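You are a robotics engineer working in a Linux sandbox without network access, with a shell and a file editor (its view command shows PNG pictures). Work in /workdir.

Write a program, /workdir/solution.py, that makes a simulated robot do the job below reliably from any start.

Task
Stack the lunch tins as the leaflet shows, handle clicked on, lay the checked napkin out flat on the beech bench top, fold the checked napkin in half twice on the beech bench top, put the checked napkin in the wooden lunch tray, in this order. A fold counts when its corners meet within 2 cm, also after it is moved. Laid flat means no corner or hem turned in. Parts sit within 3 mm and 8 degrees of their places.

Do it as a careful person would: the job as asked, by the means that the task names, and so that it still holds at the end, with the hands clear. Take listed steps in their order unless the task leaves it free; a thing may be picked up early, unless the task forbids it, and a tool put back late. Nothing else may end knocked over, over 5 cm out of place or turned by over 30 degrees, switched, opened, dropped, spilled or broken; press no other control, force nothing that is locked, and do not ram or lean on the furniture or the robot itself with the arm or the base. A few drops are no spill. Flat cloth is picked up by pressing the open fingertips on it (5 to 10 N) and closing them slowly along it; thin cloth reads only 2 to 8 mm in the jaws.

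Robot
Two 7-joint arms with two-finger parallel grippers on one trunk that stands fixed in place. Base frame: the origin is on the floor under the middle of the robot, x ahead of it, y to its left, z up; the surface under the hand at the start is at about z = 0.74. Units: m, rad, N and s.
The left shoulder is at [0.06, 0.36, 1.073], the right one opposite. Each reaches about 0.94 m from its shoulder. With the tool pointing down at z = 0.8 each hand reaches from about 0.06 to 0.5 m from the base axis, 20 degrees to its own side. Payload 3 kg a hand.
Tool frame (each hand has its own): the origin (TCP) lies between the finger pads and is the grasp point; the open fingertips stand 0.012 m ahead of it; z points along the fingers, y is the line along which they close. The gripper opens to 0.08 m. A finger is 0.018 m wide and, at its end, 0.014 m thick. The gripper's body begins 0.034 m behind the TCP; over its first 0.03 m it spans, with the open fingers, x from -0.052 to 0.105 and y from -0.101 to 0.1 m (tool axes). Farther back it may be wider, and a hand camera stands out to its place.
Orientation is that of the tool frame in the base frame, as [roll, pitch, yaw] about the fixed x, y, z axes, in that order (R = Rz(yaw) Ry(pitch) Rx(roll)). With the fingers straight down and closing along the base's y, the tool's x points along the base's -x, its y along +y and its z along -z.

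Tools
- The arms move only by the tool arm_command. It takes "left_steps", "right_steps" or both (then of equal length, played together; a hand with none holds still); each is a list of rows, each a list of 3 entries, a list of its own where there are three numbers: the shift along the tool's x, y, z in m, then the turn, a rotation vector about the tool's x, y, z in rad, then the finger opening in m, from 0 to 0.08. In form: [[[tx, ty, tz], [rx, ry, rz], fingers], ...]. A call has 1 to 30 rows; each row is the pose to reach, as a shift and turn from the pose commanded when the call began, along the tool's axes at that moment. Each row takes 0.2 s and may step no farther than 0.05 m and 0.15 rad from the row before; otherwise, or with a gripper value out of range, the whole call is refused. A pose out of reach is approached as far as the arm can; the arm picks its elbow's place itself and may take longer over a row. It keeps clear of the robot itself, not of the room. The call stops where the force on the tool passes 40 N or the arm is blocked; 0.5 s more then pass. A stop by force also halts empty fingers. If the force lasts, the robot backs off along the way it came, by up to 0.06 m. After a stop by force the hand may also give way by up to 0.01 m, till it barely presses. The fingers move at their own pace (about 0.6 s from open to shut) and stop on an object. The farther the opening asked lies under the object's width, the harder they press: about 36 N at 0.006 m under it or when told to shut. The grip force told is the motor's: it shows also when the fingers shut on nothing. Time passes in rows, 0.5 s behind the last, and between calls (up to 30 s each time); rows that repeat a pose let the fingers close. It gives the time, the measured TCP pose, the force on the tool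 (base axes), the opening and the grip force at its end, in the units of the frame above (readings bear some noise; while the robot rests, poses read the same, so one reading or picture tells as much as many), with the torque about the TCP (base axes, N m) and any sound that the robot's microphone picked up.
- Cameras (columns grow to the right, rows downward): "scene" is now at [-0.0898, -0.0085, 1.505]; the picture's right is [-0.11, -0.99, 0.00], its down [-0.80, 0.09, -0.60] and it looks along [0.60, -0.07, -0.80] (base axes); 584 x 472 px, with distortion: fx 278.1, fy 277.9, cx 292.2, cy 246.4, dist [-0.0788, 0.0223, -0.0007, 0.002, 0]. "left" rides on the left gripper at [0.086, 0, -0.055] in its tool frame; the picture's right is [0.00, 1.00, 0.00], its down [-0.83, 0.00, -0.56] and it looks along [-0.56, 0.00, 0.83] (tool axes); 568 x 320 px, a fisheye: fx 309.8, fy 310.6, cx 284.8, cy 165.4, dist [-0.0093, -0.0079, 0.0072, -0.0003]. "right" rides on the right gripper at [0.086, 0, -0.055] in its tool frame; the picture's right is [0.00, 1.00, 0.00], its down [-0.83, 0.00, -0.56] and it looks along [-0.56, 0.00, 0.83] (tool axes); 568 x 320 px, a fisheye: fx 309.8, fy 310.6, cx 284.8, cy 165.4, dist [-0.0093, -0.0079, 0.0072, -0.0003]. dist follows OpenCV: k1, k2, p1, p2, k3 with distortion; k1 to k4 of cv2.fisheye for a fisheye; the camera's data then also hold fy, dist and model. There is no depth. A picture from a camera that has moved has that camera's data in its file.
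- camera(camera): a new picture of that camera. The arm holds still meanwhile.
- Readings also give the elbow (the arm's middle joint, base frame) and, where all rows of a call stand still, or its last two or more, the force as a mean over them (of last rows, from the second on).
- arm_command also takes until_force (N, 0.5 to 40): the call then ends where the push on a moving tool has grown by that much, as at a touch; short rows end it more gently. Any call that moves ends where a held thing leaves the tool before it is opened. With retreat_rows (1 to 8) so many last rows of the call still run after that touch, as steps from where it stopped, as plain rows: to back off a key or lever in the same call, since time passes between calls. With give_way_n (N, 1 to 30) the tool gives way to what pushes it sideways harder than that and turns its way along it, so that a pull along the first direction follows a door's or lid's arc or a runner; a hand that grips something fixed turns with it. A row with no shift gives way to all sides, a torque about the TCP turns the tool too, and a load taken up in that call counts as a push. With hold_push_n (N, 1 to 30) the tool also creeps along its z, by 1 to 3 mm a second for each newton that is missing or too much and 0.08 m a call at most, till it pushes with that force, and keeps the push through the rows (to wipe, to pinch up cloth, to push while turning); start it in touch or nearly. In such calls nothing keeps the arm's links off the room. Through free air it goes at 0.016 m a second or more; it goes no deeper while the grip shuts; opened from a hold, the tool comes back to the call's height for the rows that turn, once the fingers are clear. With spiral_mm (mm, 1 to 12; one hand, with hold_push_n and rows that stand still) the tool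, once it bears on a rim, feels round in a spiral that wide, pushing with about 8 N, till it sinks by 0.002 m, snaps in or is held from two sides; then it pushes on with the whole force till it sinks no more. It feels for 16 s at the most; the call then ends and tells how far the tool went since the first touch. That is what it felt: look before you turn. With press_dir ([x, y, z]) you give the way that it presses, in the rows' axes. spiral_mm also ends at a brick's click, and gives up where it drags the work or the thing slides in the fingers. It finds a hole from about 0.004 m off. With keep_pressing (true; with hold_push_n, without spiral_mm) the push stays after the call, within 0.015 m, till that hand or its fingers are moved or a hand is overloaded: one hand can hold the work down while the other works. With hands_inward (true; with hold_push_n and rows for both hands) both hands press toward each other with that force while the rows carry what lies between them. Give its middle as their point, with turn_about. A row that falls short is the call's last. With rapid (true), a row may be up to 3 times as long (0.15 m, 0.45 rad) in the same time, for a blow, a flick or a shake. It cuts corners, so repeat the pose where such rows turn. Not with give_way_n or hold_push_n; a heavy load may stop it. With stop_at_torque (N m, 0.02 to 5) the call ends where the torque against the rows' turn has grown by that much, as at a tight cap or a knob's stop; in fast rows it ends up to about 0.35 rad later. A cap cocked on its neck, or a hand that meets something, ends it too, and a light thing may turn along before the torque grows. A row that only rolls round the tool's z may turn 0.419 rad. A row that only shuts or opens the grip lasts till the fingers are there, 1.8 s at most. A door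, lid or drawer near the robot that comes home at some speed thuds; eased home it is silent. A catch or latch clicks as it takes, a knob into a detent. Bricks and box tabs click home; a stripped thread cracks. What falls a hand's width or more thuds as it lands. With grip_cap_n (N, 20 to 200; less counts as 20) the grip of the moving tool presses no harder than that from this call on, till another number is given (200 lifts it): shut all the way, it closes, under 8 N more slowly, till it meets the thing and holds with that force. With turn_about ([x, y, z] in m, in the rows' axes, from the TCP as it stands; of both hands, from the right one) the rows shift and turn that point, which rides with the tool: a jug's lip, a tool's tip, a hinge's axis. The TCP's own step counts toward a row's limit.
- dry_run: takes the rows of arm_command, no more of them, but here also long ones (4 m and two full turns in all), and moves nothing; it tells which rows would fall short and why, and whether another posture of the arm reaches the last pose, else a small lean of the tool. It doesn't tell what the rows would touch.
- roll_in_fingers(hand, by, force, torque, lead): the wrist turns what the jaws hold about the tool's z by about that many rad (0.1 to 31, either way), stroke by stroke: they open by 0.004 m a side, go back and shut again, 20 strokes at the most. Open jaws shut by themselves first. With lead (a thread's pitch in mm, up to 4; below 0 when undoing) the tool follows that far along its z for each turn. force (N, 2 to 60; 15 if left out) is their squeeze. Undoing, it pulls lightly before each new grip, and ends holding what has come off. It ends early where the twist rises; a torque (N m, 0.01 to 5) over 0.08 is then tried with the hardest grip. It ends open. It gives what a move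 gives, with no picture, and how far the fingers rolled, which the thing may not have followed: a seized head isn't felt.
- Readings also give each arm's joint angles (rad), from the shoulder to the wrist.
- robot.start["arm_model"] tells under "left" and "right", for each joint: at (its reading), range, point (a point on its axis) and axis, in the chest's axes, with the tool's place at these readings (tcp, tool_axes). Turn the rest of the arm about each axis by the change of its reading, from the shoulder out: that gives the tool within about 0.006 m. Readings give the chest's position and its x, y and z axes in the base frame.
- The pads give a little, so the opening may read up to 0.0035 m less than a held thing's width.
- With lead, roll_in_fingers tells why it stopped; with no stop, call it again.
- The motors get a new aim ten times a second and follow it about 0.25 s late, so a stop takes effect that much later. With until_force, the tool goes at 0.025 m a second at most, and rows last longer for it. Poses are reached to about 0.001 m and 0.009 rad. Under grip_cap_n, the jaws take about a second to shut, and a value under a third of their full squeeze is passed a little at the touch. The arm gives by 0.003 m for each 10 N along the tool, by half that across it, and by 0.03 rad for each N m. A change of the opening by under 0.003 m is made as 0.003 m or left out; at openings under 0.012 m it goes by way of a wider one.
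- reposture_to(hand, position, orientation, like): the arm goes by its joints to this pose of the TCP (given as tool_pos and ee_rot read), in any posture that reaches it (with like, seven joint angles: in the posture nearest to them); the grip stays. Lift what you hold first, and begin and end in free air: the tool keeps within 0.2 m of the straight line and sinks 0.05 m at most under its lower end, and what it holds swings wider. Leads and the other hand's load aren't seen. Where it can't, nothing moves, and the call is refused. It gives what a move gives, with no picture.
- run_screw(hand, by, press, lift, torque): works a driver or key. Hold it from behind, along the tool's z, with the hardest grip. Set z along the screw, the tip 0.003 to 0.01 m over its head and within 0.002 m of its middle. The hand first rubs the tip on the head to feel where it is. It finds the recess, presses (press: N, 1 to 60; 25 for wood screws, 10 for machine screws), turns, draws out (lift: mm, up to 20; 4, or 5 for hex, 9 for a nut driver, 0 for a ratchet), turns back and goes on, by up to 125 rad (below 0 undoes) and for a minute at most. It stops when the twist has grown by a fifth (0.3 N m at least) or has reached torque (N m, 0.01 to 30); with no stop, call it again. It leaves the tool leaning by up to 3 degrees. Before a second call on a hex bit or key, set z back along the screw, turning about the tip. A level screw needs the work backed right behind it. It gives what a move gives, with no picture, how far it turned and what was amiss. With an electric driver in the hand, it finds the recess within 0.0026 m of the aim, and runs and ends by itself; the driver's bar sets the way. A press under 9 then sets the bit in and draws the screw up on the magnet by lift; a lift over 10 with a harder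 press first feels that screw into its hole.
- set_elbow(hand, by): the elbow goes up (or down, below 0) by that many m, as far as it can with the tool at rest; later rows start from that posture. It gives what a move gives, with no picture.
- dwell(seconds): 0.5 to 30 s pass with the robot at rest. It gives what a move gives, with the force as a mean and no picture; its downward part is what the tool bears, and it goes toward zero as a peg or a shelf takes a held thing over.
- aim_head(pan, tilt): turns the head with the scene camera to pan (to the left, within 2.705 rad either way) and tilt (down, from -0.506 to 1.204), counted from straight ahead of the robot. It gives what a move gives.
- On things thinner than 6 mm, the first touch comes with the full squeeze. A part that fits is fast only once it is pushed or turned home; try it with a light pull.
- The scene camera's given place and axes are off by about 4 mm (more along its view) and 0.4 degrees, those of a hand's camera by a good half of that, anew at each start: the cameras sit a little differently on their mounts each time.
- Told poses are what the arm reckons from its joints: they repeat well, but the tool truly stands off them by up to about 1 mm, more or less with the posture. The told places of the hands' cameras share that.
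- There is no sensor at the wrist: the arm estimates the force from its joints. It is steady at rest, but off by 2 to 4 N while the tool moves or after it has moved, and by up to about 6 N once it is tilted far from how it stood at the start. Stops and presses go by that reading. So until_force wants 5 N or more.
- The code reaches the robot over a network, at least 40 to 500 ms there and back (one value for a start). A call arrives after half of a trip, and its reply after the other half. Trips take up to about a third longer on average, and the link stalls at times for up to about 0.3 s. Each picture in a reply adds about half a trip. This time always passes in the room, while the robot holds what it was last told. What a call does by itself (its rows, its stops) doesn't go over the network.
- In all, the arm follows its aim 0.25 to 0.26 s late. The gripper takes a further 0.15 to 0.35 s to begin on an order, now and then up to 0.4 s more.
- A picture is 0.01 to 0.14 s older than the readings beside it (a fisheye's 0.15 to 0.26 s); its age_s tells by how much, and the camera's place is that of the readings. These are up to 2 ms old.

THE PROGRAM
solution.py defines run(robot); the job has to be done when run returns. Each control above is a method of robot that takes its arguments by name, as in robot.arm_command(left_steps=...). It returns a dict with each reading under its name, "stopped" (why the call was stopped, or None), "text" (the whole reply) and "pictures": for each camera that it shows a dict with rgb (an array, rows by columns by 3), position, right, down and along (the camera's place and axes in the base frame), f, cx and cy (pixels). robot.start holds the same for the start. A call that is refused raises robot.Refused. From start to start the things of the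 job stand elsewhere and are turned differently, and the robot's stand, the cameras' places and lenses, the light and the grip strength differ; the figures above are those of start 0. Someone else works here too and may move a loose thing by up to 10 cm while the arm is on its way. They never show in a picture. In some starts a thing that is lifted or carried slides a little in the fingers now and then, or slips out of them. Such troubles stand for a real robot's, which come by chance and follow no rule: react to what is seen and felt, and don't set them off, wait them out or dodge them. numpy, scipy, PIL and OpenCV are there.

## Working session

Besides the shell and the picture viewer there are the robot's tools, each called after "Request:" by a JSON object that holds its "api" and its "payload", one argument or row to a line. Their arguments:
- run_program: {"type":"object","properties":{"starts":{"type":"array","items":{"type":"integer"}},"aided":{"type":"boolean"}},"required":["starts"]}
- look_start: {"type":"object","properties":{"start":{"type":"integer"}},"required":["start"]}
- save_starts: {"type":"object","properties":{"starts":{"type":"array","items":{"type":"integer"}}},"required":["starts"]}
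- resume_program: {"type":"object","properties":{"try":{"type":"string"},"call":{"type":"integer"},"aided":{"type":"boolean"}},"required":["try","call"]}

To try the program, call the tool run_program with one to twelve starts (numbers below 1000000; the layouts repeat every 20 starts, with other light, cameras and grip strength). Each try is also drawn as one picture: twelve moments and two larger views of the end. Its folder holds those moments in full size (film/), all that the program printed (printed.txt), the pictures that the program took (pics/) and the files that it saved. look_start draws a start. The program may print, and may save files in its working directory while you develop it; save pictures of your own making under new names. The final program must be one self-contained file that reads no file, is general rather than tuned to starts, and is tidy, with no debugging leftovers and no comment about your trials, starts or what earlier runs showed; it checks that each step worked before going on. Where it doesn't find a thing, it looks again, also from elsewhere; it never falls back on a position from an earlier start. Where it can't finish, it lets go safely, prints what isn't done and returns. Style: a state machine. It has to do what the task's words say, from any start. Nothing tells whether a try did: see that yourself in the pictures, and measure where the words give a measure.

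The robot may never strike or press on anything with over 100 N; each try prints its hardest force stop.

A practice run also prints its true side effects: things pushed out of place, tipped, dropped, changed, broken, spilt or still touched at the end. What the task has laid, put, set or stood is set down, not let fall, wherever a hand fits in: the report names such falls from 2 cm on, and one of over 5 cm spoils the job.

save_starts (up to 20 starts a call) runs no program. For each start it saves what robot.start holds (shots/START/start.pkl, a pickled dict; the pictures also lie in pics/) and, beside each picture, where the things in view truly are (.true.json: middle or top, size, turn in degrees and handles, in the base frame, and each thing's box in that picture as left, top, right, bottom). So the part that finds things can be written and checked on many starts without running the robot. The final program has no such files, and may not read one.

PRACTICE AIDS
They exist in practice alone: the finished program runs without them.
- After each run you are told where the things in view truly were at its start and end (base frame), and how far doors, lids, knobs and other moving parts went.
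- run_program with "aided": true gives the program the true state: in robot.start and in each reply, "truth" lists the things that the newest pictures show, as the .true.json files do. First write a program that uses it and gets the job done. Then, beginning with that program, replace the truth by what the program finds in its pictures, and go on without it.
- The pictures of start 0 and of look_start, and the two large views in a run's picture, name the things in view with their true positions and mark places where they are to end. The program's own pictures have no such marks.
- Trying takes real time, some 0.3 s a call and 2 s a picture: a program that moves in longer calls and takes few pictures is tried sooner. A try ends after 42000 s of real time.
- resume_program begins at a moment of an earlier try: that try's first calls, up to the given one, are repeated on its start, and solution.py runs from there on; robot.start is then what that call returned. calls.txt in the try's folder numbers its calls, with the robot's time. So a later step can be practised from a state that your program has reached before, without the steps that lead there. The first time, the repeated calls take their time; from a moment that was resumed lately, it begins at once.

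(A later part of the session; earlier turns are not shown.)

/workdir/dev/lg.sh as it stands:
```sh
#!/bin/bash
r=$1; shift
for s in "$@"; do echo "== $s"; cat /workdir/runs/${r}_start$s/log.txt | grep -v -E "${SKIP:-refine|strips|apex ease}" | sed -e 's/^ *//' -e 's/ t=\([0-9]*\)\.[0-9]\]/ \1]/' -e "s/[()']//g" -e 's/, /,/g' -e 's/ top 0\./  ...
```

Request:
{"api": "run_program", "payload": {
  "starts": [2,4,110,121,123,125,126,127,128,131,133,135],
  "aided": true
}}

```text
start 2: the program ran to its end; ended at 320 s after 158 calls; force stops 0; side effects: lunch napkin is still touched; picture: runs/053_start2/film.png
truly, at the start (base frame, m): green lunch carrier middle [0.475, 0.181, 0.831], turned -91.0 degrees; yellow enamel tin middle [0.452, 0.345, 0.774], turned -91.0 degrees; red enamel tin middle [0.582, 0.343, 0.774], turned -91.0 degrees; white enamel lid middle [0.605, 0.179, 0.767], turned -91.0 degrees; wooden carrier handle middle [0.705, 0.379, 0.76], turned -100.0 degrees; checked napkin middle [0.599, -0.127, 0.767], its own corners [[0.626, -0.131, 0.741], [0.565, -0.235, 0.741], [0.661, -0.127, 0.769], [0.559, 0.03, 0.774]], 19% lying open; beech bench top top [0.73, -0.13, 0.74], turned -90.0 degrees; lunch tray top [0.516, -0.381, 0.745], turned -73.0 degrees; wooden lunch tray middle [0.516, -0.381, 0.755], turned -73.0 degrees; brown prep board middle [0.546, 0.262, 0.746], turned -91.0 degrees; lunch tins leaflet middle [0.883, 0.221, 0.873], turned -104.0 degrees
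truly, at the end (base frame, m): green lunch carrier middle [0.474, 0.18, 0.831], turned -91.0 degrees; yellow enamel tin middle [0.474, 0.18, 0.809], turned -91.0 degrees; red enamel tin middle [0.475, 0.18, 0.849], turned -91.0 degrees; white enamel lid middle [0.475, 0.179, 0.881], turned -23.0 degrees; wooden carrier handle middle [0.474, 0.18, 0.905], turned -91.0 degrees; checked napkin middle [0.574, -0.206, 0.743], its own corners [[0.749, -0.235, 0.744], [0.75, -0.242, 0.741], [0.513, -0.048, 0.741], [0.506, -0.042, 0.745]], 46% lying open; beech bench top top [0.73, -0.13, 0.74], turned -90.0 degrees; lunch tray top [0.522, -0.577, 0.745], turned -90.0 degrees; wooden lunch tray middle [0.522, -0.577, 0.755], turned -90.0 degrees; oblong dish middle [0.76, -0.56, 0.75], turned -90.0 degrees; wooden urn handle middle [0.5, -0.207, 0.357], turned -90.0 degrees; brown prep board middle [0.546, 0.262, 0.746], turned -91.0 degrees; wooden urn handle middle [0.5, -0.132, 0.357], turned -90.0 degrees; brass tap key middle [0.5, -0.042, 0.367], turned -90.0 degrees; olive soap middle [0.84, -0.56, 0.754], turned -90.0 degrees; lunch tins leaflet middle [0.883, 0.221, 0.873], turned -104.0 degrees
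stack_tins: stopped in row 6 (left hand): the held thing left the tool; the comman
fold_twice: the left hand fell short

start 4: the program ran to its end; ended at 503 s after 143 calls; force stops 0; side effects: none; picture: runs/053_start4/film.png
truly, at the start (base frame, m): green lunch carrier middle [0.425, 0.158, 0.831], turned -90.0 degrees; yellow enamel tin middle [0.4, 0.322, 0.774], turned -90.0 degrees; red enamel tin middle [0.53, 0.322, 0.774], turned -90.0 degrees; white enamel lid middle [0.555, 0.158, 0.767], turned -90.0 degrees; wooden carrier handle middle [0.675, 0.388, 0.749], turned 89.0 degrees; checked napkin middle [0.54, -0.131, 0.77], its own corners [[0.574, -0.149, 0.741], [0.527, -0.256, 0.741], [0.601, -0.135, 0.786], [0.466, 0.006, 0.768]], 20% lying open; beech bench top top [0.68, -0.13, 0.74], turned -90.0 degrees; lunch tray top [0.456, -0.398, 0.745], turned -103.0 degrees; wooden lunch tray middle [0.456, -0.398, 0.755], turned -103.0 degrees; lunch tins leaflet middle [0.899, 0.227, 0.873], turned -99.0 degrees; brown prep board middle [0.495, 0.24, 0.746], turned -90.0 degrees
truly, at the end (base frame, m): green lunch carrier middle [0.425, 0.158, 0.831], turned -90.0 degrees; yellow enamel tin middle [0.456, 0.329, 0.795], turned -97.0 degrees; red enamel tin middle [0.544, 0.321, 0.774], turned -92.0 degrees; white enamel lid middle [0.555, 0.158, 0.767], turned -90.0 degrees; wooden carrier handle middle [0.675, 0.388, 0.749], turned 89.0 degrees; checked napkin middle [0.54, -0.131, 0.77], its own corners [[0.574, -0.149, 0.741], [0.527, -0.256, 0.741], [0.601, -0.135, 0.786], [0.466, 0.006, 0.768]], 20% lying open; beech bench top top [0.68, -0.13, 0.74], turned -90.0 degrees; lunch tray top [0.456, -0.398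, 0.745], turned -103.0 degrees; brown prep board middle [0.495, 0.24, 0.746], turned -90.0 degrees; wooden lunch tray middle [0.456, -0.398, 0.755], turned -103.0 degrees; lunch tins leaflet middle [0.899, 0.227, 0.873], turned -99.0 degrees
stack_tins: stopped in row 6 (left hand): the held thing left the tool; the comman
stack_tins: the yellow part does not stay in view
stack_tins: the yellow part does not stay in view
stack_tins: the yellow part does not stay in view
time limit

start 110: the program ran to its end; ended at 329 s after 176 calls; force stops 1, the hardest at 40 N; side effects: none; picture: runs/053_start110/film.png
truly, at the start (base frame, m): green lunch carrier middle [0.339, 0.278, 0.831], turned -87.0 degrees; yellow enamel tin middle [0.305, 0.441, 0.774], turned -87.0 degrees; red enamel tin middle [0.435, 0.448, 0.774], turned -87.0 degrees; white enamel lid middle [0.468, 0.285, 0.767], turned -87.0 degrees; wooden carrier handle middle [0.554, 0.426, 0.76], turned -92.0 degrees; checked napkin middle [0.44, -0.031, 0.77], its own corners [[0.474, -0.049, 0.741], [0.427, -0.156, 0.741], [0.501, -0.035, 0.786], [0.366, 0.106, 0.768]], 20% lying open; beech bench top top [0.58, -0.03, 0.74], turned -90.0 degrees; lunch tray top [0.359, -0.342, 0.745], turned -98.0 degrees; brown prep board middle [0.404, 0.364, 0.746], turned -87.0 degrees; wooden lunch tray middle [0.359, -0.342, 0.755], turned -98.0 degrees; lunch tins leaflet middle [0.776, 0.318, 0.873], turned -79.0 degrees; oblong dish middle [0.61, -0.46, 0.75], turned -90.0 degrees; olive soap middle [0.69, -0.46, 0.754], turned -90.0 degrees
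truly, at the end (base frame, m): green lunch carrier middle [0.341, 0.278, 0.831], turned -85.0 degrees; yellow enamel tin middle [0.341, 0.279, 0.809], turned -85.0 degrees; red enamel tin middle [0.341, 0.278, 0.849], turned -85.0 degrees; white enamel lid middle [0.341, 0.277, 0.881], turned -13.0 degrees; wooden carrier handle middle [0.341, 0.278, 0.905], turned -85.0 degrees; checked napkin middle [0.442, -0.374, 0.748], its own corners [[0.521, -0.293, 0.764], [0.514, -0.311, 0.756], [0.522, -0.281, 0.749], [0.517, -0.28, 0.746]], 26% lying open; beech bench top top [0.58, -0.03, 0.74], turned -90.0 degrees; lunch tray top [0.434, -0.365, 0.745], turned -90.0 degrees; wooden lunch tray middle [0.434, -0.365, 0.755], turned -90.0 degrees; oblong dish middle [0.61, -0.46, 0.75], turned -90.0 degrees; olive soap middle [0.69, -0.46, 0.754], turned -90.0 degrees; brown prep board middle [0.404, 0.364, 0.746], turned -87.0 degrees; lunch tins leaflet middle [0.776, 0.318, 0.873], turned -79.0 degrees
fill_tray: the fold is not neat

start 121: the program ran to its end; ended at 501 s after 114 calls; force stops 0; side effects: none; picture: runs/053_start121/film.png
truly, at the start (base frame, m): green lunch carrier middle [0.41, 0.26, 0.831], turned -91.0 degrees; yellow enamel tin middle [0.387, 0.424, 0.774], turned -91.0 degrees; red enamel tin middle [0.517, 0.422, 0.774], turned -91.0 degrees; white enamel lid middle [0.54, 0.258, 0.767], turned -91.0 degrees; wooden carrier handle middle [0.614, 0.414, 0.76], turned -91.0 degrees; checked napkin middle [0.54, -0.031, 0.77], its own corners [[0.574, -0.049, 0.741], [0.527, -0.156, 0.741], [0.601, -0.035, 0.786], [0.466, 0.106, 0.768]], 20% lying open; beech bench top top [0.68, -0.03, 0.74], turned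 -90.0 degrees; lunch tray top [0.461, -0.307, 0.745], turned -91.0 degrees; brown prep board middle [0.481, 0.341, 0.746], turned -91.0 degrees; wooden lunch tray middle [0.461, -0.307, 0.755], turned -91.0 degrees; oblong dish middle [0.71, -0.46, 0.75], turned -90.0 degrees; lunch tins leaflet middle [0.884, 0.343, 0.873], turned -85.0 degrees; olive soap middle [0.79, -0.46, 0.754], turned -90.0 degrees
truly, at the end (base frame, m): green lunch carrier middle [0.41, 0.26, 0.831], turned -91.0 degrees; yellow enamel tin middle [0.387, 0.424, 0.774], turned -91.0 degrees; red enamel tin middle [0.517, 0.422, 0.774], turned -91.0 degrees; white enamel lid middle [0.54, 0.258, 0.767], turned -91.0 degrees; wooden carrier handle middle [0.614, 0.414, 0.76], turned -91.0 degrees; checked napkin middle [0.54, -0.031, 0.77], its own corners [[0.574, -0.049, 0.741], [0.527, -0.156, 0.741], [0.601, -0.035, 0.786], [0.466, 0.106, 0.768]], 20% lying open; beech bench top top [0.68, -0.03, 0.74], turned -90.0 degrees; lunch tray top [0.461, -0.307, 0.745], turned -91.0 degrees; brown prep board middle [0.481, 0.341, 0.746], turned -91.0 degrees; wooden lunch tray middle [0.461, -0.307, 0.755], turned -91.0 degrees; lunch tins leaflet middle [0.884, 0.343, 0.873], turned -85.0 degrees
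stack_tins: the green part is not to be seen
stack_tins: the green part is not to be seen
stack_tins: the green part is not to be seen
stack_tins: the green part is not to be seen
stack_tins: the green part is not to be seen
stack_tins: the green part is not to be seen
stack_tins: the green part is not to be seen
stack_tins: the green part is not to be seen
stack_tins: the green part is not to be seen
stack_tins: the green part is not to be seen
stack_tins: the green part is not to be seen
stack_tins: the green part is not to be seen
stack_tins: the green part is not to be seen
time limit

start 123: the program ran to its end; ended at 501 s after 258 calls; force stops 1, the hardest at 59 N; side effects: lunch napkin is still touched; picture: runs/053_start123/film.png
truly, at the start (base frame, m): green lunch carrier middle [0.406, 0.277, 0.831], turned -100.0 degrees; yellow enamel tin middle [0.41, 0.442, 0.774], turned -100.0 degrees; red enamel tin middle [0.538, 0.42, 0.774], turned -100.0 degrees; white enamel lid middle [0.534, 0.254, 0.767], turned -100.0 degrees; wooden carrier handle middle [0.632, 0.397, 0.76], turned -100.0 degrees; checked napkin middle [0.54, -0.031, 0.77], its own corners [[0.574, -0.049, 0.741], [0.527, -0.156, 0.741], [0.601, -0.035, 0.786], [0.466, 0.106, 0.768]], 20% lying open; beech bench top top [0.68, -0.03, 0.74], turned -90.0 degrees; lunch tray top [0.459, -0.394, 0.745], turned -98.0 degrees; brown prep board middle [0.489, 0.345, 0.746], turned -100.0 degrees; wooden lunch tray middle [0.459, -0.394, 0.755], turned -98.0 degrees; oblong dish middle [0.71, -0.46, 0.75], turned -90.0 degrees; olive soap middle [0.79, -0.46, 0.754], turned -90.0 degrees
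truly, at the end (base frame, m): green lunch carrier middle [0.409, 0.278, 0.831], turned -101.0 degrees; yellow enamel tin middle [0.41, 0.278, 0.809], turned -102.0 degrees; red enamel tin middle [0.409, 0.277, 0.849], turned -101.0 degrees; white enamel lid middle [0.409, 0.276, 0.881], turned -43.0 degrees; wooden carrier handle middle [0.409, 0.278, 0.905], turned -101.0 degrees; checked napkin middle [0.584, -0.09, 0.743], its own corners [[0.392, 0.031, 0.754], [0.494, -0.283, 0.764], [0.799, -0.214, 0.743], [0.687, 0.118, 0.747]], 89% lying open; beech bench top top [0.68, -0.03, 0.74], turned -90.0 degrees; lunch tray top [0.464, -0.487, 0.745], turned -90.0 degrees; wooden lunch tray middle [0.464, -0.487, 0.755], turned -90.0 degrees; oblong dish middle [0.71, -0.46, 0.75], turned -90.0 degrees; brown prep board middle [0.489, 0.345, 0.746], turned -100.0 degrees; wooden urn handle middle [0.45, -0.032, 0.357], turned -90.0 degrees; wooden urn handle middle [0.45, -0.107, 0.357], turned -90.0 degrees
time limit

start 125: the program ran to its end; ended at 413 s after 192 calls; force stops 0; side effects: none; picture: runs/053_start125/film.png
truly, at the start (base frame, m): green lunch carrier middle [0.426, 0.211, 0.831], turned -89.0 degrees; yellow enamel tin middle [0.399, 0.375, 0.774], turned -89.0 degrees; red enamel tin middle [0.529, 0.377, 0.774], turned -89.0 degrees; white enamel lid middle [0.556, 0.213, 0.767], turned -89.0 degrees; wooden carrier handle middle [0.647, 0.412, 0.76], turned -82.0 degrees; checked napkin middle [0.54, -0.081, 0.77], its own corners [[0.574, -0.099, 0.741], [0.527, -0.206, 0.741], [0.601, -0.085, 0.786], [0.466, 0.056, 0.768]], 20% lying open; beech bench top top [0.68, -0.08, 0.74], turned -90.0 degrees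; lunch tray top [0.482, -0.365, 0.745], turned -80.0 degrees; lunch tins leaflet middle [0.9, 0.24, 0.873], turned -95.0 degrees; brown prep board middle [0.495, 0.294, 0.746], turned -89.0 degrees; wooden lunch tray middle [0.482, -0.365, 0.755], turned -80.0 degrees; oblong dish middle [0.71, -0.51, 0.75], turned -90.0 degrees
truly, at the end (base frame, m): green lunch carrier middle [0.425, 0.213, 0.831], turned -91.0 degrees; yellow enamel tin middle [0.425, 0.214, 0.809], turned -91.0 degrees; red enamel tin middle [0.425, 0.214, 0.849], turned -91.0 degrees; white enamel lid middle [0.425, 0.213, 0.881], turned -21.0 degrees; wooden carrier handle middle [0.425, 0.213, 0.905], turned -91.0 degrees; checked napkin middle [0.546, -0.147, 0.744], its own corners [[0.596, -0.04, 0.741], [0.613, -0.062, 0.746], [0.653, -0.082, 0.741], [0.601, -0.044, 0.741]], 28% lying open; beech bench top top [0.68, -0.08, 0.74], turned -90.0 degrees; lunch tray top [0.463, -0.533, 0.745], turned -90.0 degrees; brown prep board middle [0.495, 0.294, 0.746], turned -89.0 degrees
fold_twice: the fold is not neat

start 126: the program ran to its end; ended at 375 s after 189 calls; force stops 1, the hardest at 40 N; side effects: none; picture: runs/053_start126/film.png
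truly, at the start (base frame, m): green lunch carrier middle [0.408, 0.323, 0.831], turned -96.0 degrees; yellow enamel tin middle [0.402, 0.488, 0.774], turned -96.0 degrees; red enamel tin middle [0.531, 0.474, 0.774], turned -96.0 degrees; white enamel lid middle [0.537, 0.308, 0.767], turned -96.0 degrees; wooden carrier handle middle [0.626, 0.456, 0.76], turned -96.0 degrees; checked napkin middle [0.54, 0.019, 0.77], its own corners [[0.574, 0.001, 0.741], [0.527, -0.106, 0.741], [0.601, 0.015, 0.786], [0.466, 0.156, 0.768]], 20% lying open; beech bench top top [0.68, 0.02, 0.74], turned -90.0 degrees; lunch tray top [0.461, -0.256, 0.745], turned -106.0 degrees; brown prep board middle [0.487, 0.396, 0.746], turned -96.0 degrees; wooden lunch tray middle [0.461, -0.256, 0.755], turned -106.0 degrees; oblong dish middle [0.71, -0.41, 0.75], turned -90.0 degrees; olive soap middle [0.79, -0.41, 0.754], turned -90.0 degrees
truly, at the end (base frame, m): green lunch carrier middle [0.411, 0.323, 0.831], turned -97.0 degrees; yellow enamel tin middle [0.411, 0.324, 0.809], turned -97.0 degrees; red enamel tin middle [0.411, 0.324, 0.849], turned -97.0 degrees; white enamel lid middle [0.411, 0.323, 0.881], turned -40.0 degrees; wooden carrier handle middle [0.411, 0.323, 0.905], turned -97.0 degrees; checked napkin middle [0.478, -0.258, 0.749], its own corners [[0.57, -0.246, 0.753], [0.584, -0.205, 0.757], [0.586, -0.196, 0.75], [0.579, -0.191, 0.746]], 26% lying open; beech bench top top [0.68, 0.02, 0.74], turned -90.0 degrees; lunch tray top [0.464, -0.257, 0.745], turned -105.0 degrees; brown prep board middle [0.487, 0.396, 0.746], turned -96.0 degrees
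done

start 127: the program ran to its end; ended at 425 s after 197 calls; force stops 0; side effects: none; picture: runs/053_start127/film.png
truly, at the start (base frame, m): green lunch carrier middle [0.422, 0.166, 0.831], turned -94.0 degrees; yellow enamel tin middle [0.407, 0.331, 0.774], turned -94.0 degrees; red enamel tin middle [0.537, 0.323, 0.774], turned -94.0 degrees; white enamel lid middle [0.551, 0.158, 0.767], turned -94.0 degrees; wooden carrier handle middle [0.648, 0.299, 0.76], turned -94.0 degrees; checked napkin middle [0.54, -0.131, 0.77], its own corners [[0.574, -0.149, 0.741], [0.527, -0.256, 0.741], [0.601, -0.135, 0.786], [0.466, 0.006, 0.768]], 20% lying open; beech bench top top [0.68, -0.13, 0.74], turned -90.0 degrees; lunch tray top [0.44, -0.491, 0.745], turned -82.0 degrees; wooden lunch tray middle [0.44, -0.491, 0.755], turned -82.0 degrees; brown prep board middle [0.497, 0.243, 0.746], turned -94.0 degrees; lunch tins leaflet middle [0.949, 0.153, 0.873], turned -92.0 degrees
truly, at the end (base frame, m): green lunch carrier middle [0.422, 0.165, 0.831], turned -95.0 degrees; yellow enamel tin middle [0.423, 0.166, 0.809], turned -95.0 degrees; red enamel tin middle [0.423, 0.165, 0.849], turned -95.0 degrees; white enamel lid middle [0.422, 0.164, 0.881], turned -31.0 degrees; wooden carrier handle middle [0.422, 0.165, 0.905], turned -95.0 degrees; checked napkin middle [0.427, -0.413, 0.747], its own corners [[0.509, -0.324, 0.746], [0.508, -0.341, 0.749], [0.512, -0.331, 0.747], [0.509, -0.323, 0.747]], 26% lying open; beech bench top top [0.68, -0.13, 0.74], turned -90.0 degrees; lunch tray top [0.42, -0.411, 0.745], turned -90.0 degrees; wooden lunch tray middle [0.42, -0.411, 0.755], turned -90.0 degrees; brown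 prep board middle [0.497, 0.243, 0.746], turned -94.0 degrees; oblong dish middle [0.71, -0.56, 0.75], turned -90.0 degrees; olive soap middle [0.79, -0.56, 0.754], turned -90.0 degrees
fill_tray: the fold is not neat

start 128: the program ran to its end; ended at 505 s after 249 calls; force stops 3, the hardest at 45 N; side effects: none; picture: runs/053_start128/film.png
truly, at the start (base frame, m): green lunch carrier middle [0.478, 0.193, 0.831], turned -96.0 degrees; yellow enamel tin middle [0.47, 0.358, 0.774], turned -96.0 degrees; red enamel tin middle [0.599, 0.345, 0.774], turned -96.0 degrees; white enamel lid middle [0.608, 0.18, 0.767], turned -96.0 degrees; wooden carrier handle middle [0.695, 0.328, 0.76], turned -96.0 degrees; checked napkin middle [0.59, -0.131, 0.77], its own corners [[0.624, -0.149, 0.741], [0.577, -0.256, 0.741], [0.651, -0.135, 0.786], [0.516, 0.006, 0.768]], 20% lying open; beech bench top top [0.73, -0.13, 0.74], turned -90.0 degrees; lunch tray top [0.497, -0.469, 0.745], turned -92.0 degrees; brown prep board middle [0.556, 0.267, 0.746], turned -96.0 degrees; wooden lunch tray middle [0.497, -0.469, 0.755], turned -92.0 degrees; lunch tins leaflet middle [0.958, 0.166, 0.873], turned -90.0 degrees; oblong dish middle [0.76, -0.56, 0.75], turned -90.0 degrees
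truly, at the end (base frame, m): green lunch carrier middle [0.481, 0.192, 0.831], turned -96.0 degrees; yellow enamel tin middle [0.481, 0.192, 0.809], turned -96.0 degrees; red enamel tin middle [0.48, 0.193, 0.849], turned -96.0 degrees; white enamel lid middle [0.479, 0.192, 0.881], turned -34.0 degrees; wooden carrier handle middle [0.481, 0.192, 0.905], turned -96.0 degrees; checked napkin middle [0.575, -0.203, 0.742], its own corners [[0.488, -0.028, 0.741], [0.498, -0.04, 0.742], [0.755, -0.252, 0.764], [0.75, -0.256, 0.743]], 51% lying open; beech bench top top [0.73, -0.13, 0.74], turned -90.0 degrees; lunch tray top [0.51, -0.593, 0.745], turned -90.0 degrees; wooden lunch tray middle [0.51, -0.593, 0.755], turned -90.0 degrees; brown prep board middle [0.556, 0.267, 0.746], turned -96.0 degrees
time limit

start 131: the program ran to its end; ended at 386 s after 206 calls; force stops 1, the hardest at 41 N; side effects: none; picture: runs/053_start131/film.png
truly, at the start (base frame, m): green lunch carrier middle [0.381, 0.25, 0.831], turned -92.0 degrees; yellow enamel tin middle [0.363, 0.415, 0.774], turned -92.0 degrees; red enamel tin middle [0.493, 0.41, 0.774], turned -92.0 degrees; white enamel lid middle [0.511, 0.245, 0.767], turned -92.0 degrees; wooden carrier handle middle [0.589, 0.399, 0.76], turned -92.0 degrees; checked napkin middle [0.49, -0.081, 0.77], its own corners [[0.524, -0.099, 0.741], [0.477, -0.206, 0.741], [0.551, -0.085, 0.786], [0.416, 0.056, 0.768]], 20% lying open; beech bench top top [0.63, -0.08, 0.74], turned -90.0 degrees; lunch tray top [0.44, -0.404, 0.745], turned -75.0 degrees; brown prep board middle [0.454, 0.329, 0.746], turned -92.0 degrees; lunch tins leaflet middle [0.787, 0.247, 0.873], turned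 -106.0 degrees; wooden lunch tray middle [0.44, -0.404, 0.755], turned -75.0 degrees; oblong dish middle [0.66, -0.51, 0.75], turned -90.0 degrees; olive soap middle [0.74, -0.51, 0.754], turned -90.0 degrees
truly, at the end (base frame, m): green lunch carrier middle [0.384, 0.251, 0.831], turned -93.0 degrees; yellow enamel tin middle [0.385, 0.25, 0.809], turned -93.0 degrees; red enamel tin middle [0.385, 0.251, 0.849], turned -93.0 degrees; white enamel lid middle [0.384, 0.251, 0.881], turned -27.0 degrees; wooden carrier handle middle [0.384, 0.251, 0.905], turned -93.0 degrees; checked napkin middle [0.456, -0.396, 0.748], its own corners [[0.503, -0.286, 0.75], [0.513, -0.295, 0.753], [0.515, -0.293, 0.746], [0.517, -0.299, 0.746]], 27% lying open; beech bench top top [0.63, -0.08, 0.74], turned -90.0 degrees; lunch tray top [0.442, -0.406, 0.745], turned -74.0 degrees; wooden lunch tray middle [0.442, -0.406, 0.755], turned -74.0 degrees; brown prep board middle [0.455, 0.329, 0.746], turned -92.0 degrees
done

start 133: the program ran to its end; ended at 445 s after 236 calls; force stops 0; side effects: lunch napkin is still touched; picture: runs/053_start133/film.png
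truly, at the start (base frame, m): green lunch carrier middle [0.367, 0.26, 0.831], turned -93.0 degrees; yellow enamel tin middle [0.352, 0.425, 0.774], turned -93.0 degrees; red enamel tin middle [0.481, 0.418, 0.774], turned -93.0 degrees; white enamel lid middle [0.497, 0.253, 0.767], turned -93.0 degrees; wooden carrier handle middle [0.578, 0.406, 0.76], turned -93.0 degrees; checked napkin middle [0.49, -0.081, 0.77], its own corners [[0.524, -0.099, 0.741], [0.477, -0.206, 0.741], [0.551, -0.085, 0.786], [0.416, 0.056, 0.768]], 20% lying open; beech bench top top [0.63, -0.08, 0.74], turned -90.0 degrees; lunch tray top [0.4, -0.443, 0.745], turned -86.0 degrees; brown prep board middle [0.442, 0.338, 0.746], turned -93.0 degrees; wooden lunch tray middle [0.4, -0.443, 0.755], turned -86.0 degrees; lunch tins leaflet middle [0.807, 0.283, 0.873], turned -93.0 degrees; oblong dish middle [0.66, -0.51, 0.75], turned -90.0 degrees
truly, at the end (base frame, m): green lunch carrier middle [0.369, 0.259, 0.831], turned -94.0 degrees; yellow enamel tin middle [0.37, 0.26, 0.809], turned -94.0 degrees; red enamel tin middle [0.369, 0.259, 0.849], turned -94.0 degrees; white enamel lid middle [0.369, 0.258, 0.881], turned -28.0 degrees; wooden carrier handle middle [0.369, 0.259, 0.905], turned -94.0 degrees; checked napkin middle [0.554, -0.174, 0.743], its own corners [[0.484, -0.005, 0.741], [0.719, -0.225, 0.741], [0.717, -0.219, 0.76], [0.494, -0.011, 0.741]], 47% lying open; beech bench top top [0.63, -0.08, 0.74], turned -90.0 degrees; lunch tray top [0.422, -0.537, 0.745], turned -90.0 degrees; oblong dish middle [0.66, -0.51, 0.75], turned -90.0 degrees; wooden lunch tray middle [0.422, -0.537, 0.755], turned -90.0 degrees; olive soap middle [0.74, -0.51,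 0.754], turned -90.0 degrees; lunch tins leaflet middle [0.807, 0.283, 0.873], turned -93.0 degrees
fold_twice: the left hand fell short

start 135: the program ran to its end; ended at 350 s after 189 calls; force stops 0; side effects: none; picture: runs/053_start135/film.png
truly, at the start (base frame, m): green lunch carrier middle [0.38, 0.333, 0.831], turned -92.0 degrees; yellow enamel tin middle [0.361, 0.497, 0.774], turned -92.0 degrees; red enamel tin middle [0.491, 0.493, 0.774], turned -92.0 degrees; white enamel lid middle [0.51, 0.328, 0.767], turned -92.0 degrees; wooden carrier handle middle [0.588, 0.482, 0.76], turned -92.0 degrees; checked napkin middle [0.49, 0.019, 0.77], its own corners [[0.524, 0.001, 0.741], [0.477, -0.106, 0.741], [0.551, 0.015, 0.786], [0.416, 0.156, 0.768]], 20% lying open; beech bench top top [0.63, 0.02, 0.74], turned -90.0 degrees; lunch tray top [0.432, -0.259, 0.745], turned -76.0 degrees; brown prep board middle [0.453, 0.412, 0.746], turned -92.0 degrees; lunch tins leaflet middle [0.822, 0.376, 0.873], turned -81.0 degrees; wooden lunch tray middle [0.432, -0.259, 0.755], turned -76.0 degrees
truly, at the end (base frame, m): green lunch carrier middle [0.38, 0.332, 0.831], turned -93.0 degrees; yellow enamel tin middle [0.38, 0.333, 0.809], turned -93.0 degrees; red enamel tin middle [0.38, 0.332, 0.849], turned -93.0 degrees; white enamel lid middle [0.38, 0.331, 0.881], turned -26.0 degrees; wooden carrier handle middle [0.38, 0.332, 0.905], turned -93.0 degrees; checked napkin middle [0.443, -0.27, 0.75], its own corners [[0.521, -0.213, 0.752], [0.516, -0.191, 0.761], [0.508, -0.164, 0.747], [0.503, -0.16, 0.746]], 26% lying open; beech bench top top [0.63, 0.02, 0.74], turned -90.0 degrees; lunch tray top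 [0.43, -0.264, 0.745], turned -76.0 degrees; brown prep board middle [0.453, 0.412, 0.746], turned -92.0 degrees
done
```

```bash
cd /workdir; for s in 110 126 127 131 135 125; do echo "=== $s"; W=170 dev/lg.sh 053 $s | sed -n '/## fold_once/,$p' | grep -v -E "^(plan|## (fetch|return))" ; done
```

```text
=== 110
## fold_once 208.6
[113 212] on_border open 0.98 ^754 [[794,-298,0],[451,-281,0],[446,56,1],[797,56,5]]
border [0,0,-3,-2]
[118 t=221] press [l,1.9,13.7,10,r,2.2,14.2,11]
[121 224] hung open 0.11 ^939 [[823,-69,22],[799,-85,33],[527,116,23],[537,134,23]] P20,30
[126 235] folded open 0.51 ^756 [[764,-143,0],[736,-149,1],[487,78,0],[489,82,6]] P7,28
folded [-2,2,6,4] 1.0295
## fold_twice 235.5
[128 239] on_border open 0.51 ^756 [[764,-143,0],[736,-149,1],[487,78,0],[489,82,6]] P7,28
border [2,2,1,2]
hem left 1
[133 t=250] press [l,36.2,15.6,7,r,1.9,15.9,13]
[134 249] spy open 0.47 ^755 [[755,-145,0],[732,-147,1],[487,70,0],[488,70,6]] P6,23
[136 252] spy open 0.45 ^779 [[718,-144,0],[696,-151,1],[481,32,0],[484,32,7]] P7,23
jaws [3.4,1.9] left
[139 256] spy open 0.38 ^819 [[698,-111,0],[679,-136,2],[510,18,0],[513,18,7]] P7,31
[141 260] hung open 0.07 ^951 [[764,32,48],[757,4,43],[744,17,32],[737,20,37]] S31
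[147 272] folded open 0.25 ^766 [[618,82,2],[615,54,5],[628,62,0],[598,50,0]] S37
folded [0,0,12,16] 1.0839
[149 276] locate open 0.25 ^766 [[618,82,2],[615,54,5],[628,62,0],[598,50,0]] S37
tray [0.381,-0.4881,0.7606] 0.1159 0.6013
## fill_tray 288.5
[157 292] folded open 0.25 ^766 [[618,82,2],[615,54,5],[628,62,0],[598,50,0]] S37
folded [0,0,11,17] 1.0814
[159 297] close_look open 0.25 ^766 [[618,82,2],[615,54,5],[628,62,0],[598,50,0]] S37
[164 t=307] press [r,2.6,16.0,6]
[167 t=314] press [l,2.9,15.2,7]
[170 317] hung open 0.08 ^950 [[638,-282,42],[631,-305,49],[627,-278,39],[601,-290,48]] S38
[176 329] folded open 0.26 ^765 [[521,-293,23],[514,-311,15],[522,-281,8],[517,-280,5]] S32
folded [6,-1,6,26] 1.1114
TROUBLE the fold is not neat []
=== 126
## fold_once 222.0
[113 226] on_border open 0.98 ^755 [[757,-272,0],[410,-267,0],[411,69,14],[757,80,2]]
border [-1,3,0,-2]
[118 t=235] press [l,2.2,13.5,10,r,2.0,13.2,10]
[121 239] hung open 0.09 ^940 [[814,-49,22],[807,-48,23],[534,158,25],[544,182,23]] P7,26
[126 250] folded open 0.51 ^756 [[765,-105,1],[764,-108,0],[489,119,0],[491,123,3]] P3,5
folded [-3,0,2,-1] 1.0013
## fold_twice 250.8
[128 255] on_border open 0.51 ^756 [[765,-105,1],[764,-108,0],[489,119,0],[491,123,3]] P3,5
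border [-1,4,2,0]
hem left 1
[133 t=267] press [l,36.3,15.8,8,r,2.9,15.1,9]
[134 267] spy open 0.49 ^761 [[754,-110,1],[754,-113,1],[489,108,0],[490,110,3]] P3,3
[136 270] spy open 0.46 ^778 [[718,-112,1],[718,-116,1],[485,75,0],[486,77,3]] P3,4
jaws [3.7,2.9] left
[139 274] spy open 0.39 ^819 [[700,-98,2],[700,-101,1],[514,61,0],[516,62,3]] P3,3
[141 278] hung open 0.06 ^953 [[741,115,37],[738,110,35],[729,112,34],[716,114,37]] S25
[147 290] folded open 0.26 ^757 [[627,115,4],[627,112,4],[627,110,3],[620,112,0]] S8
folded [2,-2,1,6] 1.0304
[149 294] locate open 0.26 ^757 [[627,115,4],[627,112,4],[627,110,3],[620,112,0]] S8
tray [0.4697,-0.4507,0.7595] 0.2939 0.592
## fill_tray 305.9
[157 310] folded open 0.26 ^757 [[627,115,4],[627,112,4],[627,110,3],[620,112,0]] S8
folded [2,-2,1,6] 1.03
[159 315] close_look open 0.26 ^757 [[627,115,4],[627,112,4],[627,110,3],[620,112,0]] S8
[164 t=324] press [r,3.3,14.9,7]
[167 t=331] press [l,4.0,16.3,6]
[170 336] hung open 0.08 ^937 [[632,-371,27],[641,-327,25],[629,-319,24],[580,-326,27]] S68
[176 352] folded open 0.26 ^775 [[537,-374,12],[540,-330,15],[539,-321,10],[531,-319,5]] S55
folded [6,-6,3,1] 1.0206
[178 354] locate open 0.26 ^775 [[537,-374,12],[540,-330,15],[539,-321,10],[531,-319,5]] S55
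tray [0.4399,-0.4092,0.7588] 0.7737 0.5759
[186 370] locate open 0.26 ^775 [[570,-246,12],[584,-205,16],[586,-196,9],[579,-191,5]] S56
tray [0.4673,-0.2538,0.7583] -14.823 0.5927
## check 370.4
[188 372] folded open 0.26 ^775 [[570,-246,12],[584,-205,16],[586,-196,9],[579,-191,5]] S56
folded [2,0,6,-3] 1.0238
=== 127
## fold_once 285.8
[134 290] on_border open 0.99 ^748 [[705,-41,0],[735,-390,0],[389,-426,1],[353,-78,0]]
border [-1,-3,-1,-1]
[139 t=300] press [l,2.0,13.7,10,r,2.0,14.1,9]
[142 304] hung open 0.10 ^938 [[527,18,21],[782,-209,29],[787,-216,21],[525,16,23]] P3,11
[147 316] folded open 0.51 ^753 [[493,-18,0],[755,-249,1],[762,-250,0],[489,-20,0]] P4,7
folded [-3,0,1,2] 1.0083
## fold_twice 316.8
[149 323] on_border open 0.51 ^753 [[493,-18,0],[755,-249,1],[762,-250,0],[489,-20,0]] P4,7
border [2,-2,-1,-3]
hem left -4
[154 t=336] press [l,35.7,15.6,8,r,3.4,15.6,10]
[155 336] spy open 0.48 ^760 [[493,-29,0],[743,-253,1],[750,-255,0],[490,-31,0]] P3,7
[157 340] spy open 0.45 ^777 [[487,-64,0],[710,-256,1],[717,-257,0],[484,-66,0]] P3,7
jaws [3.7,3.4] left
[160 345] spy open 0.38 ^819 [[511,-80,0],[693,-238,1],[700,-239,0],[509,-81,0]] P2,7
[162 349] hung open 0.05 ^954 [[733,50,41],[746,49,43],[741,53,34],[738,47,35]] S13
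[168 362] folded open 0.27 ^758 [[619,1,0],[637,-3,2],[637,5,0],[632,0,0]] S18
folded [3,2,6,2] 1.0447
[170 366] locate open 0.27 ^758 [[619,1,0],[637,-3,2],[637,5,0],[632,0,0]] S18
tray [0.4688,-0.5885,0.7615] 1.638 0.5153
## fill_tray 380.2
[178 384] folded open 0.27 ^758 [[619,1,0],[637,-3,2],[637,5,0],[632,0,0]] S18
folded [2,2,7,2] 1.0448
[180 390] close_look open 0.27 ^758 [[619,1,0],[637,-3,2],[637,5,0],[632,0,0]] S18
[185 t=399] press [r,3.1,15.9,7]
[188 t=406] press [l,3.7,15.9,8]
[191 411] hung open 0.06 ^946 [[596,-320,35],[617,-328,51],[615,-322,36],[613,-316,39]] S27
[197 424] folded open 0.26 ^758 [[509,-324,5],[508,-341,8],[512,-331,6],[509,-323,6]] S18
folded [-7,9,22,-4] 1.0632
TROUBLE the fold is not neat []
=== 131
## fold_once 249.2
[130 253] on_border open 0.99 ^759 [[789,-372,0],[440,-377,17],[423,-36,4],[772,-19,3]]
border [-4,-1,-2,-2]
[135 t=261] press [l,2.2,12.9,10,r,2.0,13.6,9]
[138 264] hung open 0.11 ^940 [[807,-143,20],[798,-143,21],[535,86,25],[545,96,25]] P9,14
[143 275] folded open 0.51 ^755 [[764,-195,2],[758,-199,2],[488,31,0],[492,32,5]] P6,7
folded [-2,0,2,1] 1.0121
## fold_twice 275.4
[145 280] on_border open 0.51 ^755 [[764,-195,2],[758,-199,2],[488,31,0],[492,32,5]] P6,7
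border [0,2,0,1]
hem left -3
[150 t=289] press [l,36.1,15.0,6,r,3.3,15.1,6]
[151 289] spy open 0.48 ^760 [[752,-200,2],[747,-202,2],[491,20,0],[493,21,4]] P4,5
[153 292] spy open 0.45 ^779 [[717,-201,2],[712,-204,2],[496,-13,0],[499,-13,5]] P5,5
jaws [4.0,3.3] left
[156 295] spy open 0.39 ^818 [[700,-186,2],[696,-189,2],[513,-27,0],[516,-27,4]] P5,5
[158 298] hung open 0.06 ^953 [[655,51,39],[653,43,39],[635,50,35],[625,49,39]] S30
[164 309] folded open 0.26 ^754 [[527,45,6],[524,40,5],[527,41,0],[503,26,-1]] S31
folded [3,2,1,4] 1.0423
[166 313] locate open 0.26 ^754 [[527,45,6],[524,40,5],[527,41,0],[503,26,-1]] S31
tray [0.4275,-0.5381,0.7604] -0.069 0.617
## fill_tray 324.8
[174 329] folded open 0.26 ^754 [[527,45,6],[524,40,5],[527,41,0],[503,26,-1]] S31
folded [2,2,0,4] 1.0403
[176 334] close_look open 0.26 ^754 [[527,45,6],[524,40,5],[527,41,0],[503,26,-1]] S31
[181 t=342] press [r,3.5,15.8,7]
[184 t=347] press [l,4.4,16.6,3]
[184 346] stopped in row 11 left hand: the arm was blocked arm near the other arm; the commanded
[187 351] hung open 0.08 ^933 [[561,-289,18],[562,-292,18],[555,-295,11],[542,-313,26]] S31
[193 364] folded open 0.27 ^774 [[476,-295,9],[485,-305,12],[488,-303,5],[489,-310,5]] S20
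folded [10,-2,1,15] 1.082
[195 365] locate open 0.27 ^774 [[476,-295,9],[485,-305,12],[488,-303,5],[489,-310,5]] S20
tray [0.4076,-0.4107,0.7608] 12.2792 0.5696
[203 382] locate open 0.27 ^773 [[503,-286,9],[513,-295,12],[515,-293,5],[517,-299,5]] S19
tray [0.4417,-0.4059,0.7592] 17.4539 0.5279
## check 382.2
[205 383] folded open 0.27 ^773 [[503,-286,9],[513,-295,12],[515,-293,5],[517,-299,5]] S19
folded [10,-1,1,15] 1.0846
=== 135
## fold_once 206.0
[113 210] on_border open 0.99 ^754 [[726,-250,0],[385,-205,0],[412,135,0],[763,102,9]]
border [-2,3,-3,3]
[118 t=218] press [l,1.9,13.2,8,r,2.2,13.9,7]
[121 221] hung open 0.12 ^941 [[828,-12,27],[817,-23,32],[531,176,21],[537,188,26]] P14,16
[126 232] folded open 0.51 ^755 [[760,-89,11],[757,-96,9],[489,132,0],[486,132,10]] P7,10
folded [-6,0,5,3] 1.0153
## fold_twice 232.2
[128 236] on_border open 0.51 ^755 [[760,-89,11],[757,-96,9],[489,132,0],[486,132,10]] P7,10
border [0,3,1,5]
hem left -7
[133 t=246] press [l,35.5,15.2,8,r,1.9,15.9,11]
[134 245] spy open 0.48 ^758 [[752,-93,10],[750,-98,10],[491,122,1],[487,120,10]] P5,10
[136 248] spy open 0.45 ^777 [[716,-101,11],[715,-107,11],[493,87,1],[488,86,11]] P6,11
jaws [3.3,1.9] left
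[139 252] spy open 0.39 ^819 [[697,-66,8],[697,-78,10],[511,75,1],[509,73,10]] P9,12
[141 255] hung open 0.07 ^953 [[744,119,40],[743,104,34],[721,117,33],[709,117,37]] S36
[147 272] folded open 0.27 ^764 [[617,128,9],[622,117,11],[623,122,0],[602,105,-1]] S29
folded [6,1,4,7] 1.0636
[149 276] locate open 0.27 ^764 [[617,128,9],[622,117,11],[623,122,0],[602,105,-1]] S29
tray [0.4222,-0.4351,0.7616] 0.5462 0.5503
## fill_tray 286.9
[157 290] folded open 0.27 ^764 [[617,128,9],[622,117,11],[623,122,0],[602,105,-1]] S29
folded [7,2,4,8] 1.0714
[159 295] close_look open 0.27 ^764 [[617,128,9],[622,117,11],[623,122,0],[602,105,-1]] S29
[164 t=304] press [r,3.7,15.6,7]
[167 t=310] press [l,3.3,14.2,7]
[170 315] hung open 0.10 ^945 [[628,-376,36],[632,-352,33],[624,-342,27],[595,-337,40]] S51
[176 327] folded open 0.26 ^779 [[520,-383,11],[520,-360,19],[519,-332,6],[515,-326,5]] S57
folded [5,3,2,-2] 1.0243
[178 328] locate open 0.26 ^779 [[520,-383,11],[520,-360,19],[519,-332,6],[515,-326,5]] S57
tray [0.4172,-0.4134,0.7598] 1.6786 0.5225
[186 346] locate open 0.26 ^778 [[521,-213,11],[516,-191,20],[508,-164,6],[503,-160,5]] S56
tray [0.4286,-0.267,0.7591] 15.1755 0.5368
## check 346.0
[188 347] folded open 0.26 ^778 [[521,-213,11],[516,-191,20],[508,-164,6],[503,-160,5]] S56
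folded [5,3,5,0] 1.04
=== 125
## fold_once 339.6
[158 345] on_border open 0.97 ^753 [[732,3,0],[747,-345,0],[407,-363,12],[385,-22,1]]
border [-3,-6,-1,-7]
[163 t=354] press [l,2.0,13.8,8,r,2.0,13.0,9]
[166 358] hung open 0.10 ^940 [[539,81,20],[792,-160,33],[780,-173,30],[540,72,23]] P9,17
[171 370] folded open 0.50 ^757 [[495,32,2],[761,-199,0],[764,-203,0],[497,25,1]] P5,7
folded [-2,-3,3,3] 1.0072
## fold_twice 370.5
[173 377] on_border open 0.50 ^757 [[495,32,2],[761,-199,0],[764,-203,0],[497,25,1]] P5,7
border [3,1,-1,-4]
hem left -4
[178 t=388] press [l,35.1,15.6,7,r,2.0,14.7,5]
[179 388] spy open 0.47 ^758 [[495,22,3],[748,-205,1],[755,-206,0],[497,18,2]] P4,7
[181 391] spy open 0.45 ^774 [[491,-12,4],[715,-227,1],[724,-228,0],[492,-15,2]] P3,9
jaws [2.9,1.7] left
[184 395] spy open 0.40 ^813 [[520,-24,3],[698,-202,0],[713,-231,0],[523,-30,2]] P6,32
[186 398] hung open 0.10 ^945 [[734,-66,32],[746,-102,36],[731,-129,5],[738,-73,32]] S68
[192 412] folded open 0.28 ^772 [[596,-40,0],[613,-62,5],[653,-82,0],[601,-44,0]] S70
folded [14,9,14,19] 1.1771
TROUBLE the fold is not neat []
```

```bash
cd /workdir/dev; cat t_raw.py t_crop.py; R=../runs/053_start; python3 t_raw.py 4 0.62 ${R}126/157_*.pkl ${R}126/159_*.pkl ${R}126/160_*.pkl ${R}126/176_*.pkl ${R}135/157_*.pkl ${R}135/159_*.pkl ${R}135/160_*.pkl ${R}135/176_*.pkl ${R}131/174_*.pkl ${R}131/176_*.pkl ${R}131/177_*.pkl ${R}131/193_*.pkl ${R}127/178_*.pkl ${R}127/180_*.pkl ${R}127/181_*.pkl ${R}127/197_*.pkl
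```

```text
from tl import *
# usage: t_raw.py cols scale files(pkl)
ims=[]
for f in sys.argv[3:]:
    v,r=load(f); im=v.rgb[::-1,::-1,::-1] if v.fisheye else v.rgb[...,::-1]
    im=cv2.resize(im,None,fx=float(sys.argv[2]),fy=float(sys.argv[2]),interpolation=cv2.INTER_CUBIC); cv2.putText(im,f.split('start')[-1][:-4],(3,14),0,.5,(0,255,0)); ims.append(im)
sheet(ims,int(sys.argv[1]))
from tl import *
# usage: t_crop.py cols scale x0 x1 y0 y1 files(pkl): crops of upright hand pictures
ims=[]; x0,x1,y0,y1=map(int,sys.argv[3:7])
for f in sys.argv[7:]:
    v,r=load(f); im=(v.rgb[::-1,::-1,::-1] if v.fisheye else v.rgb[...,::-1])[y0:y1,x0:x1]
    im=cv2.resize(im,None,fx=float(sys.argv[2]),fy=float(sys.argv[2]),interpolation=cv2.INTER_CUBIC); cv2.putText(im,f.split('start')[-1][:-4],(3,14),0,.5,(0,255,0)); ims.append(im)
sheet(ims,int(sys.argv[1]))
```

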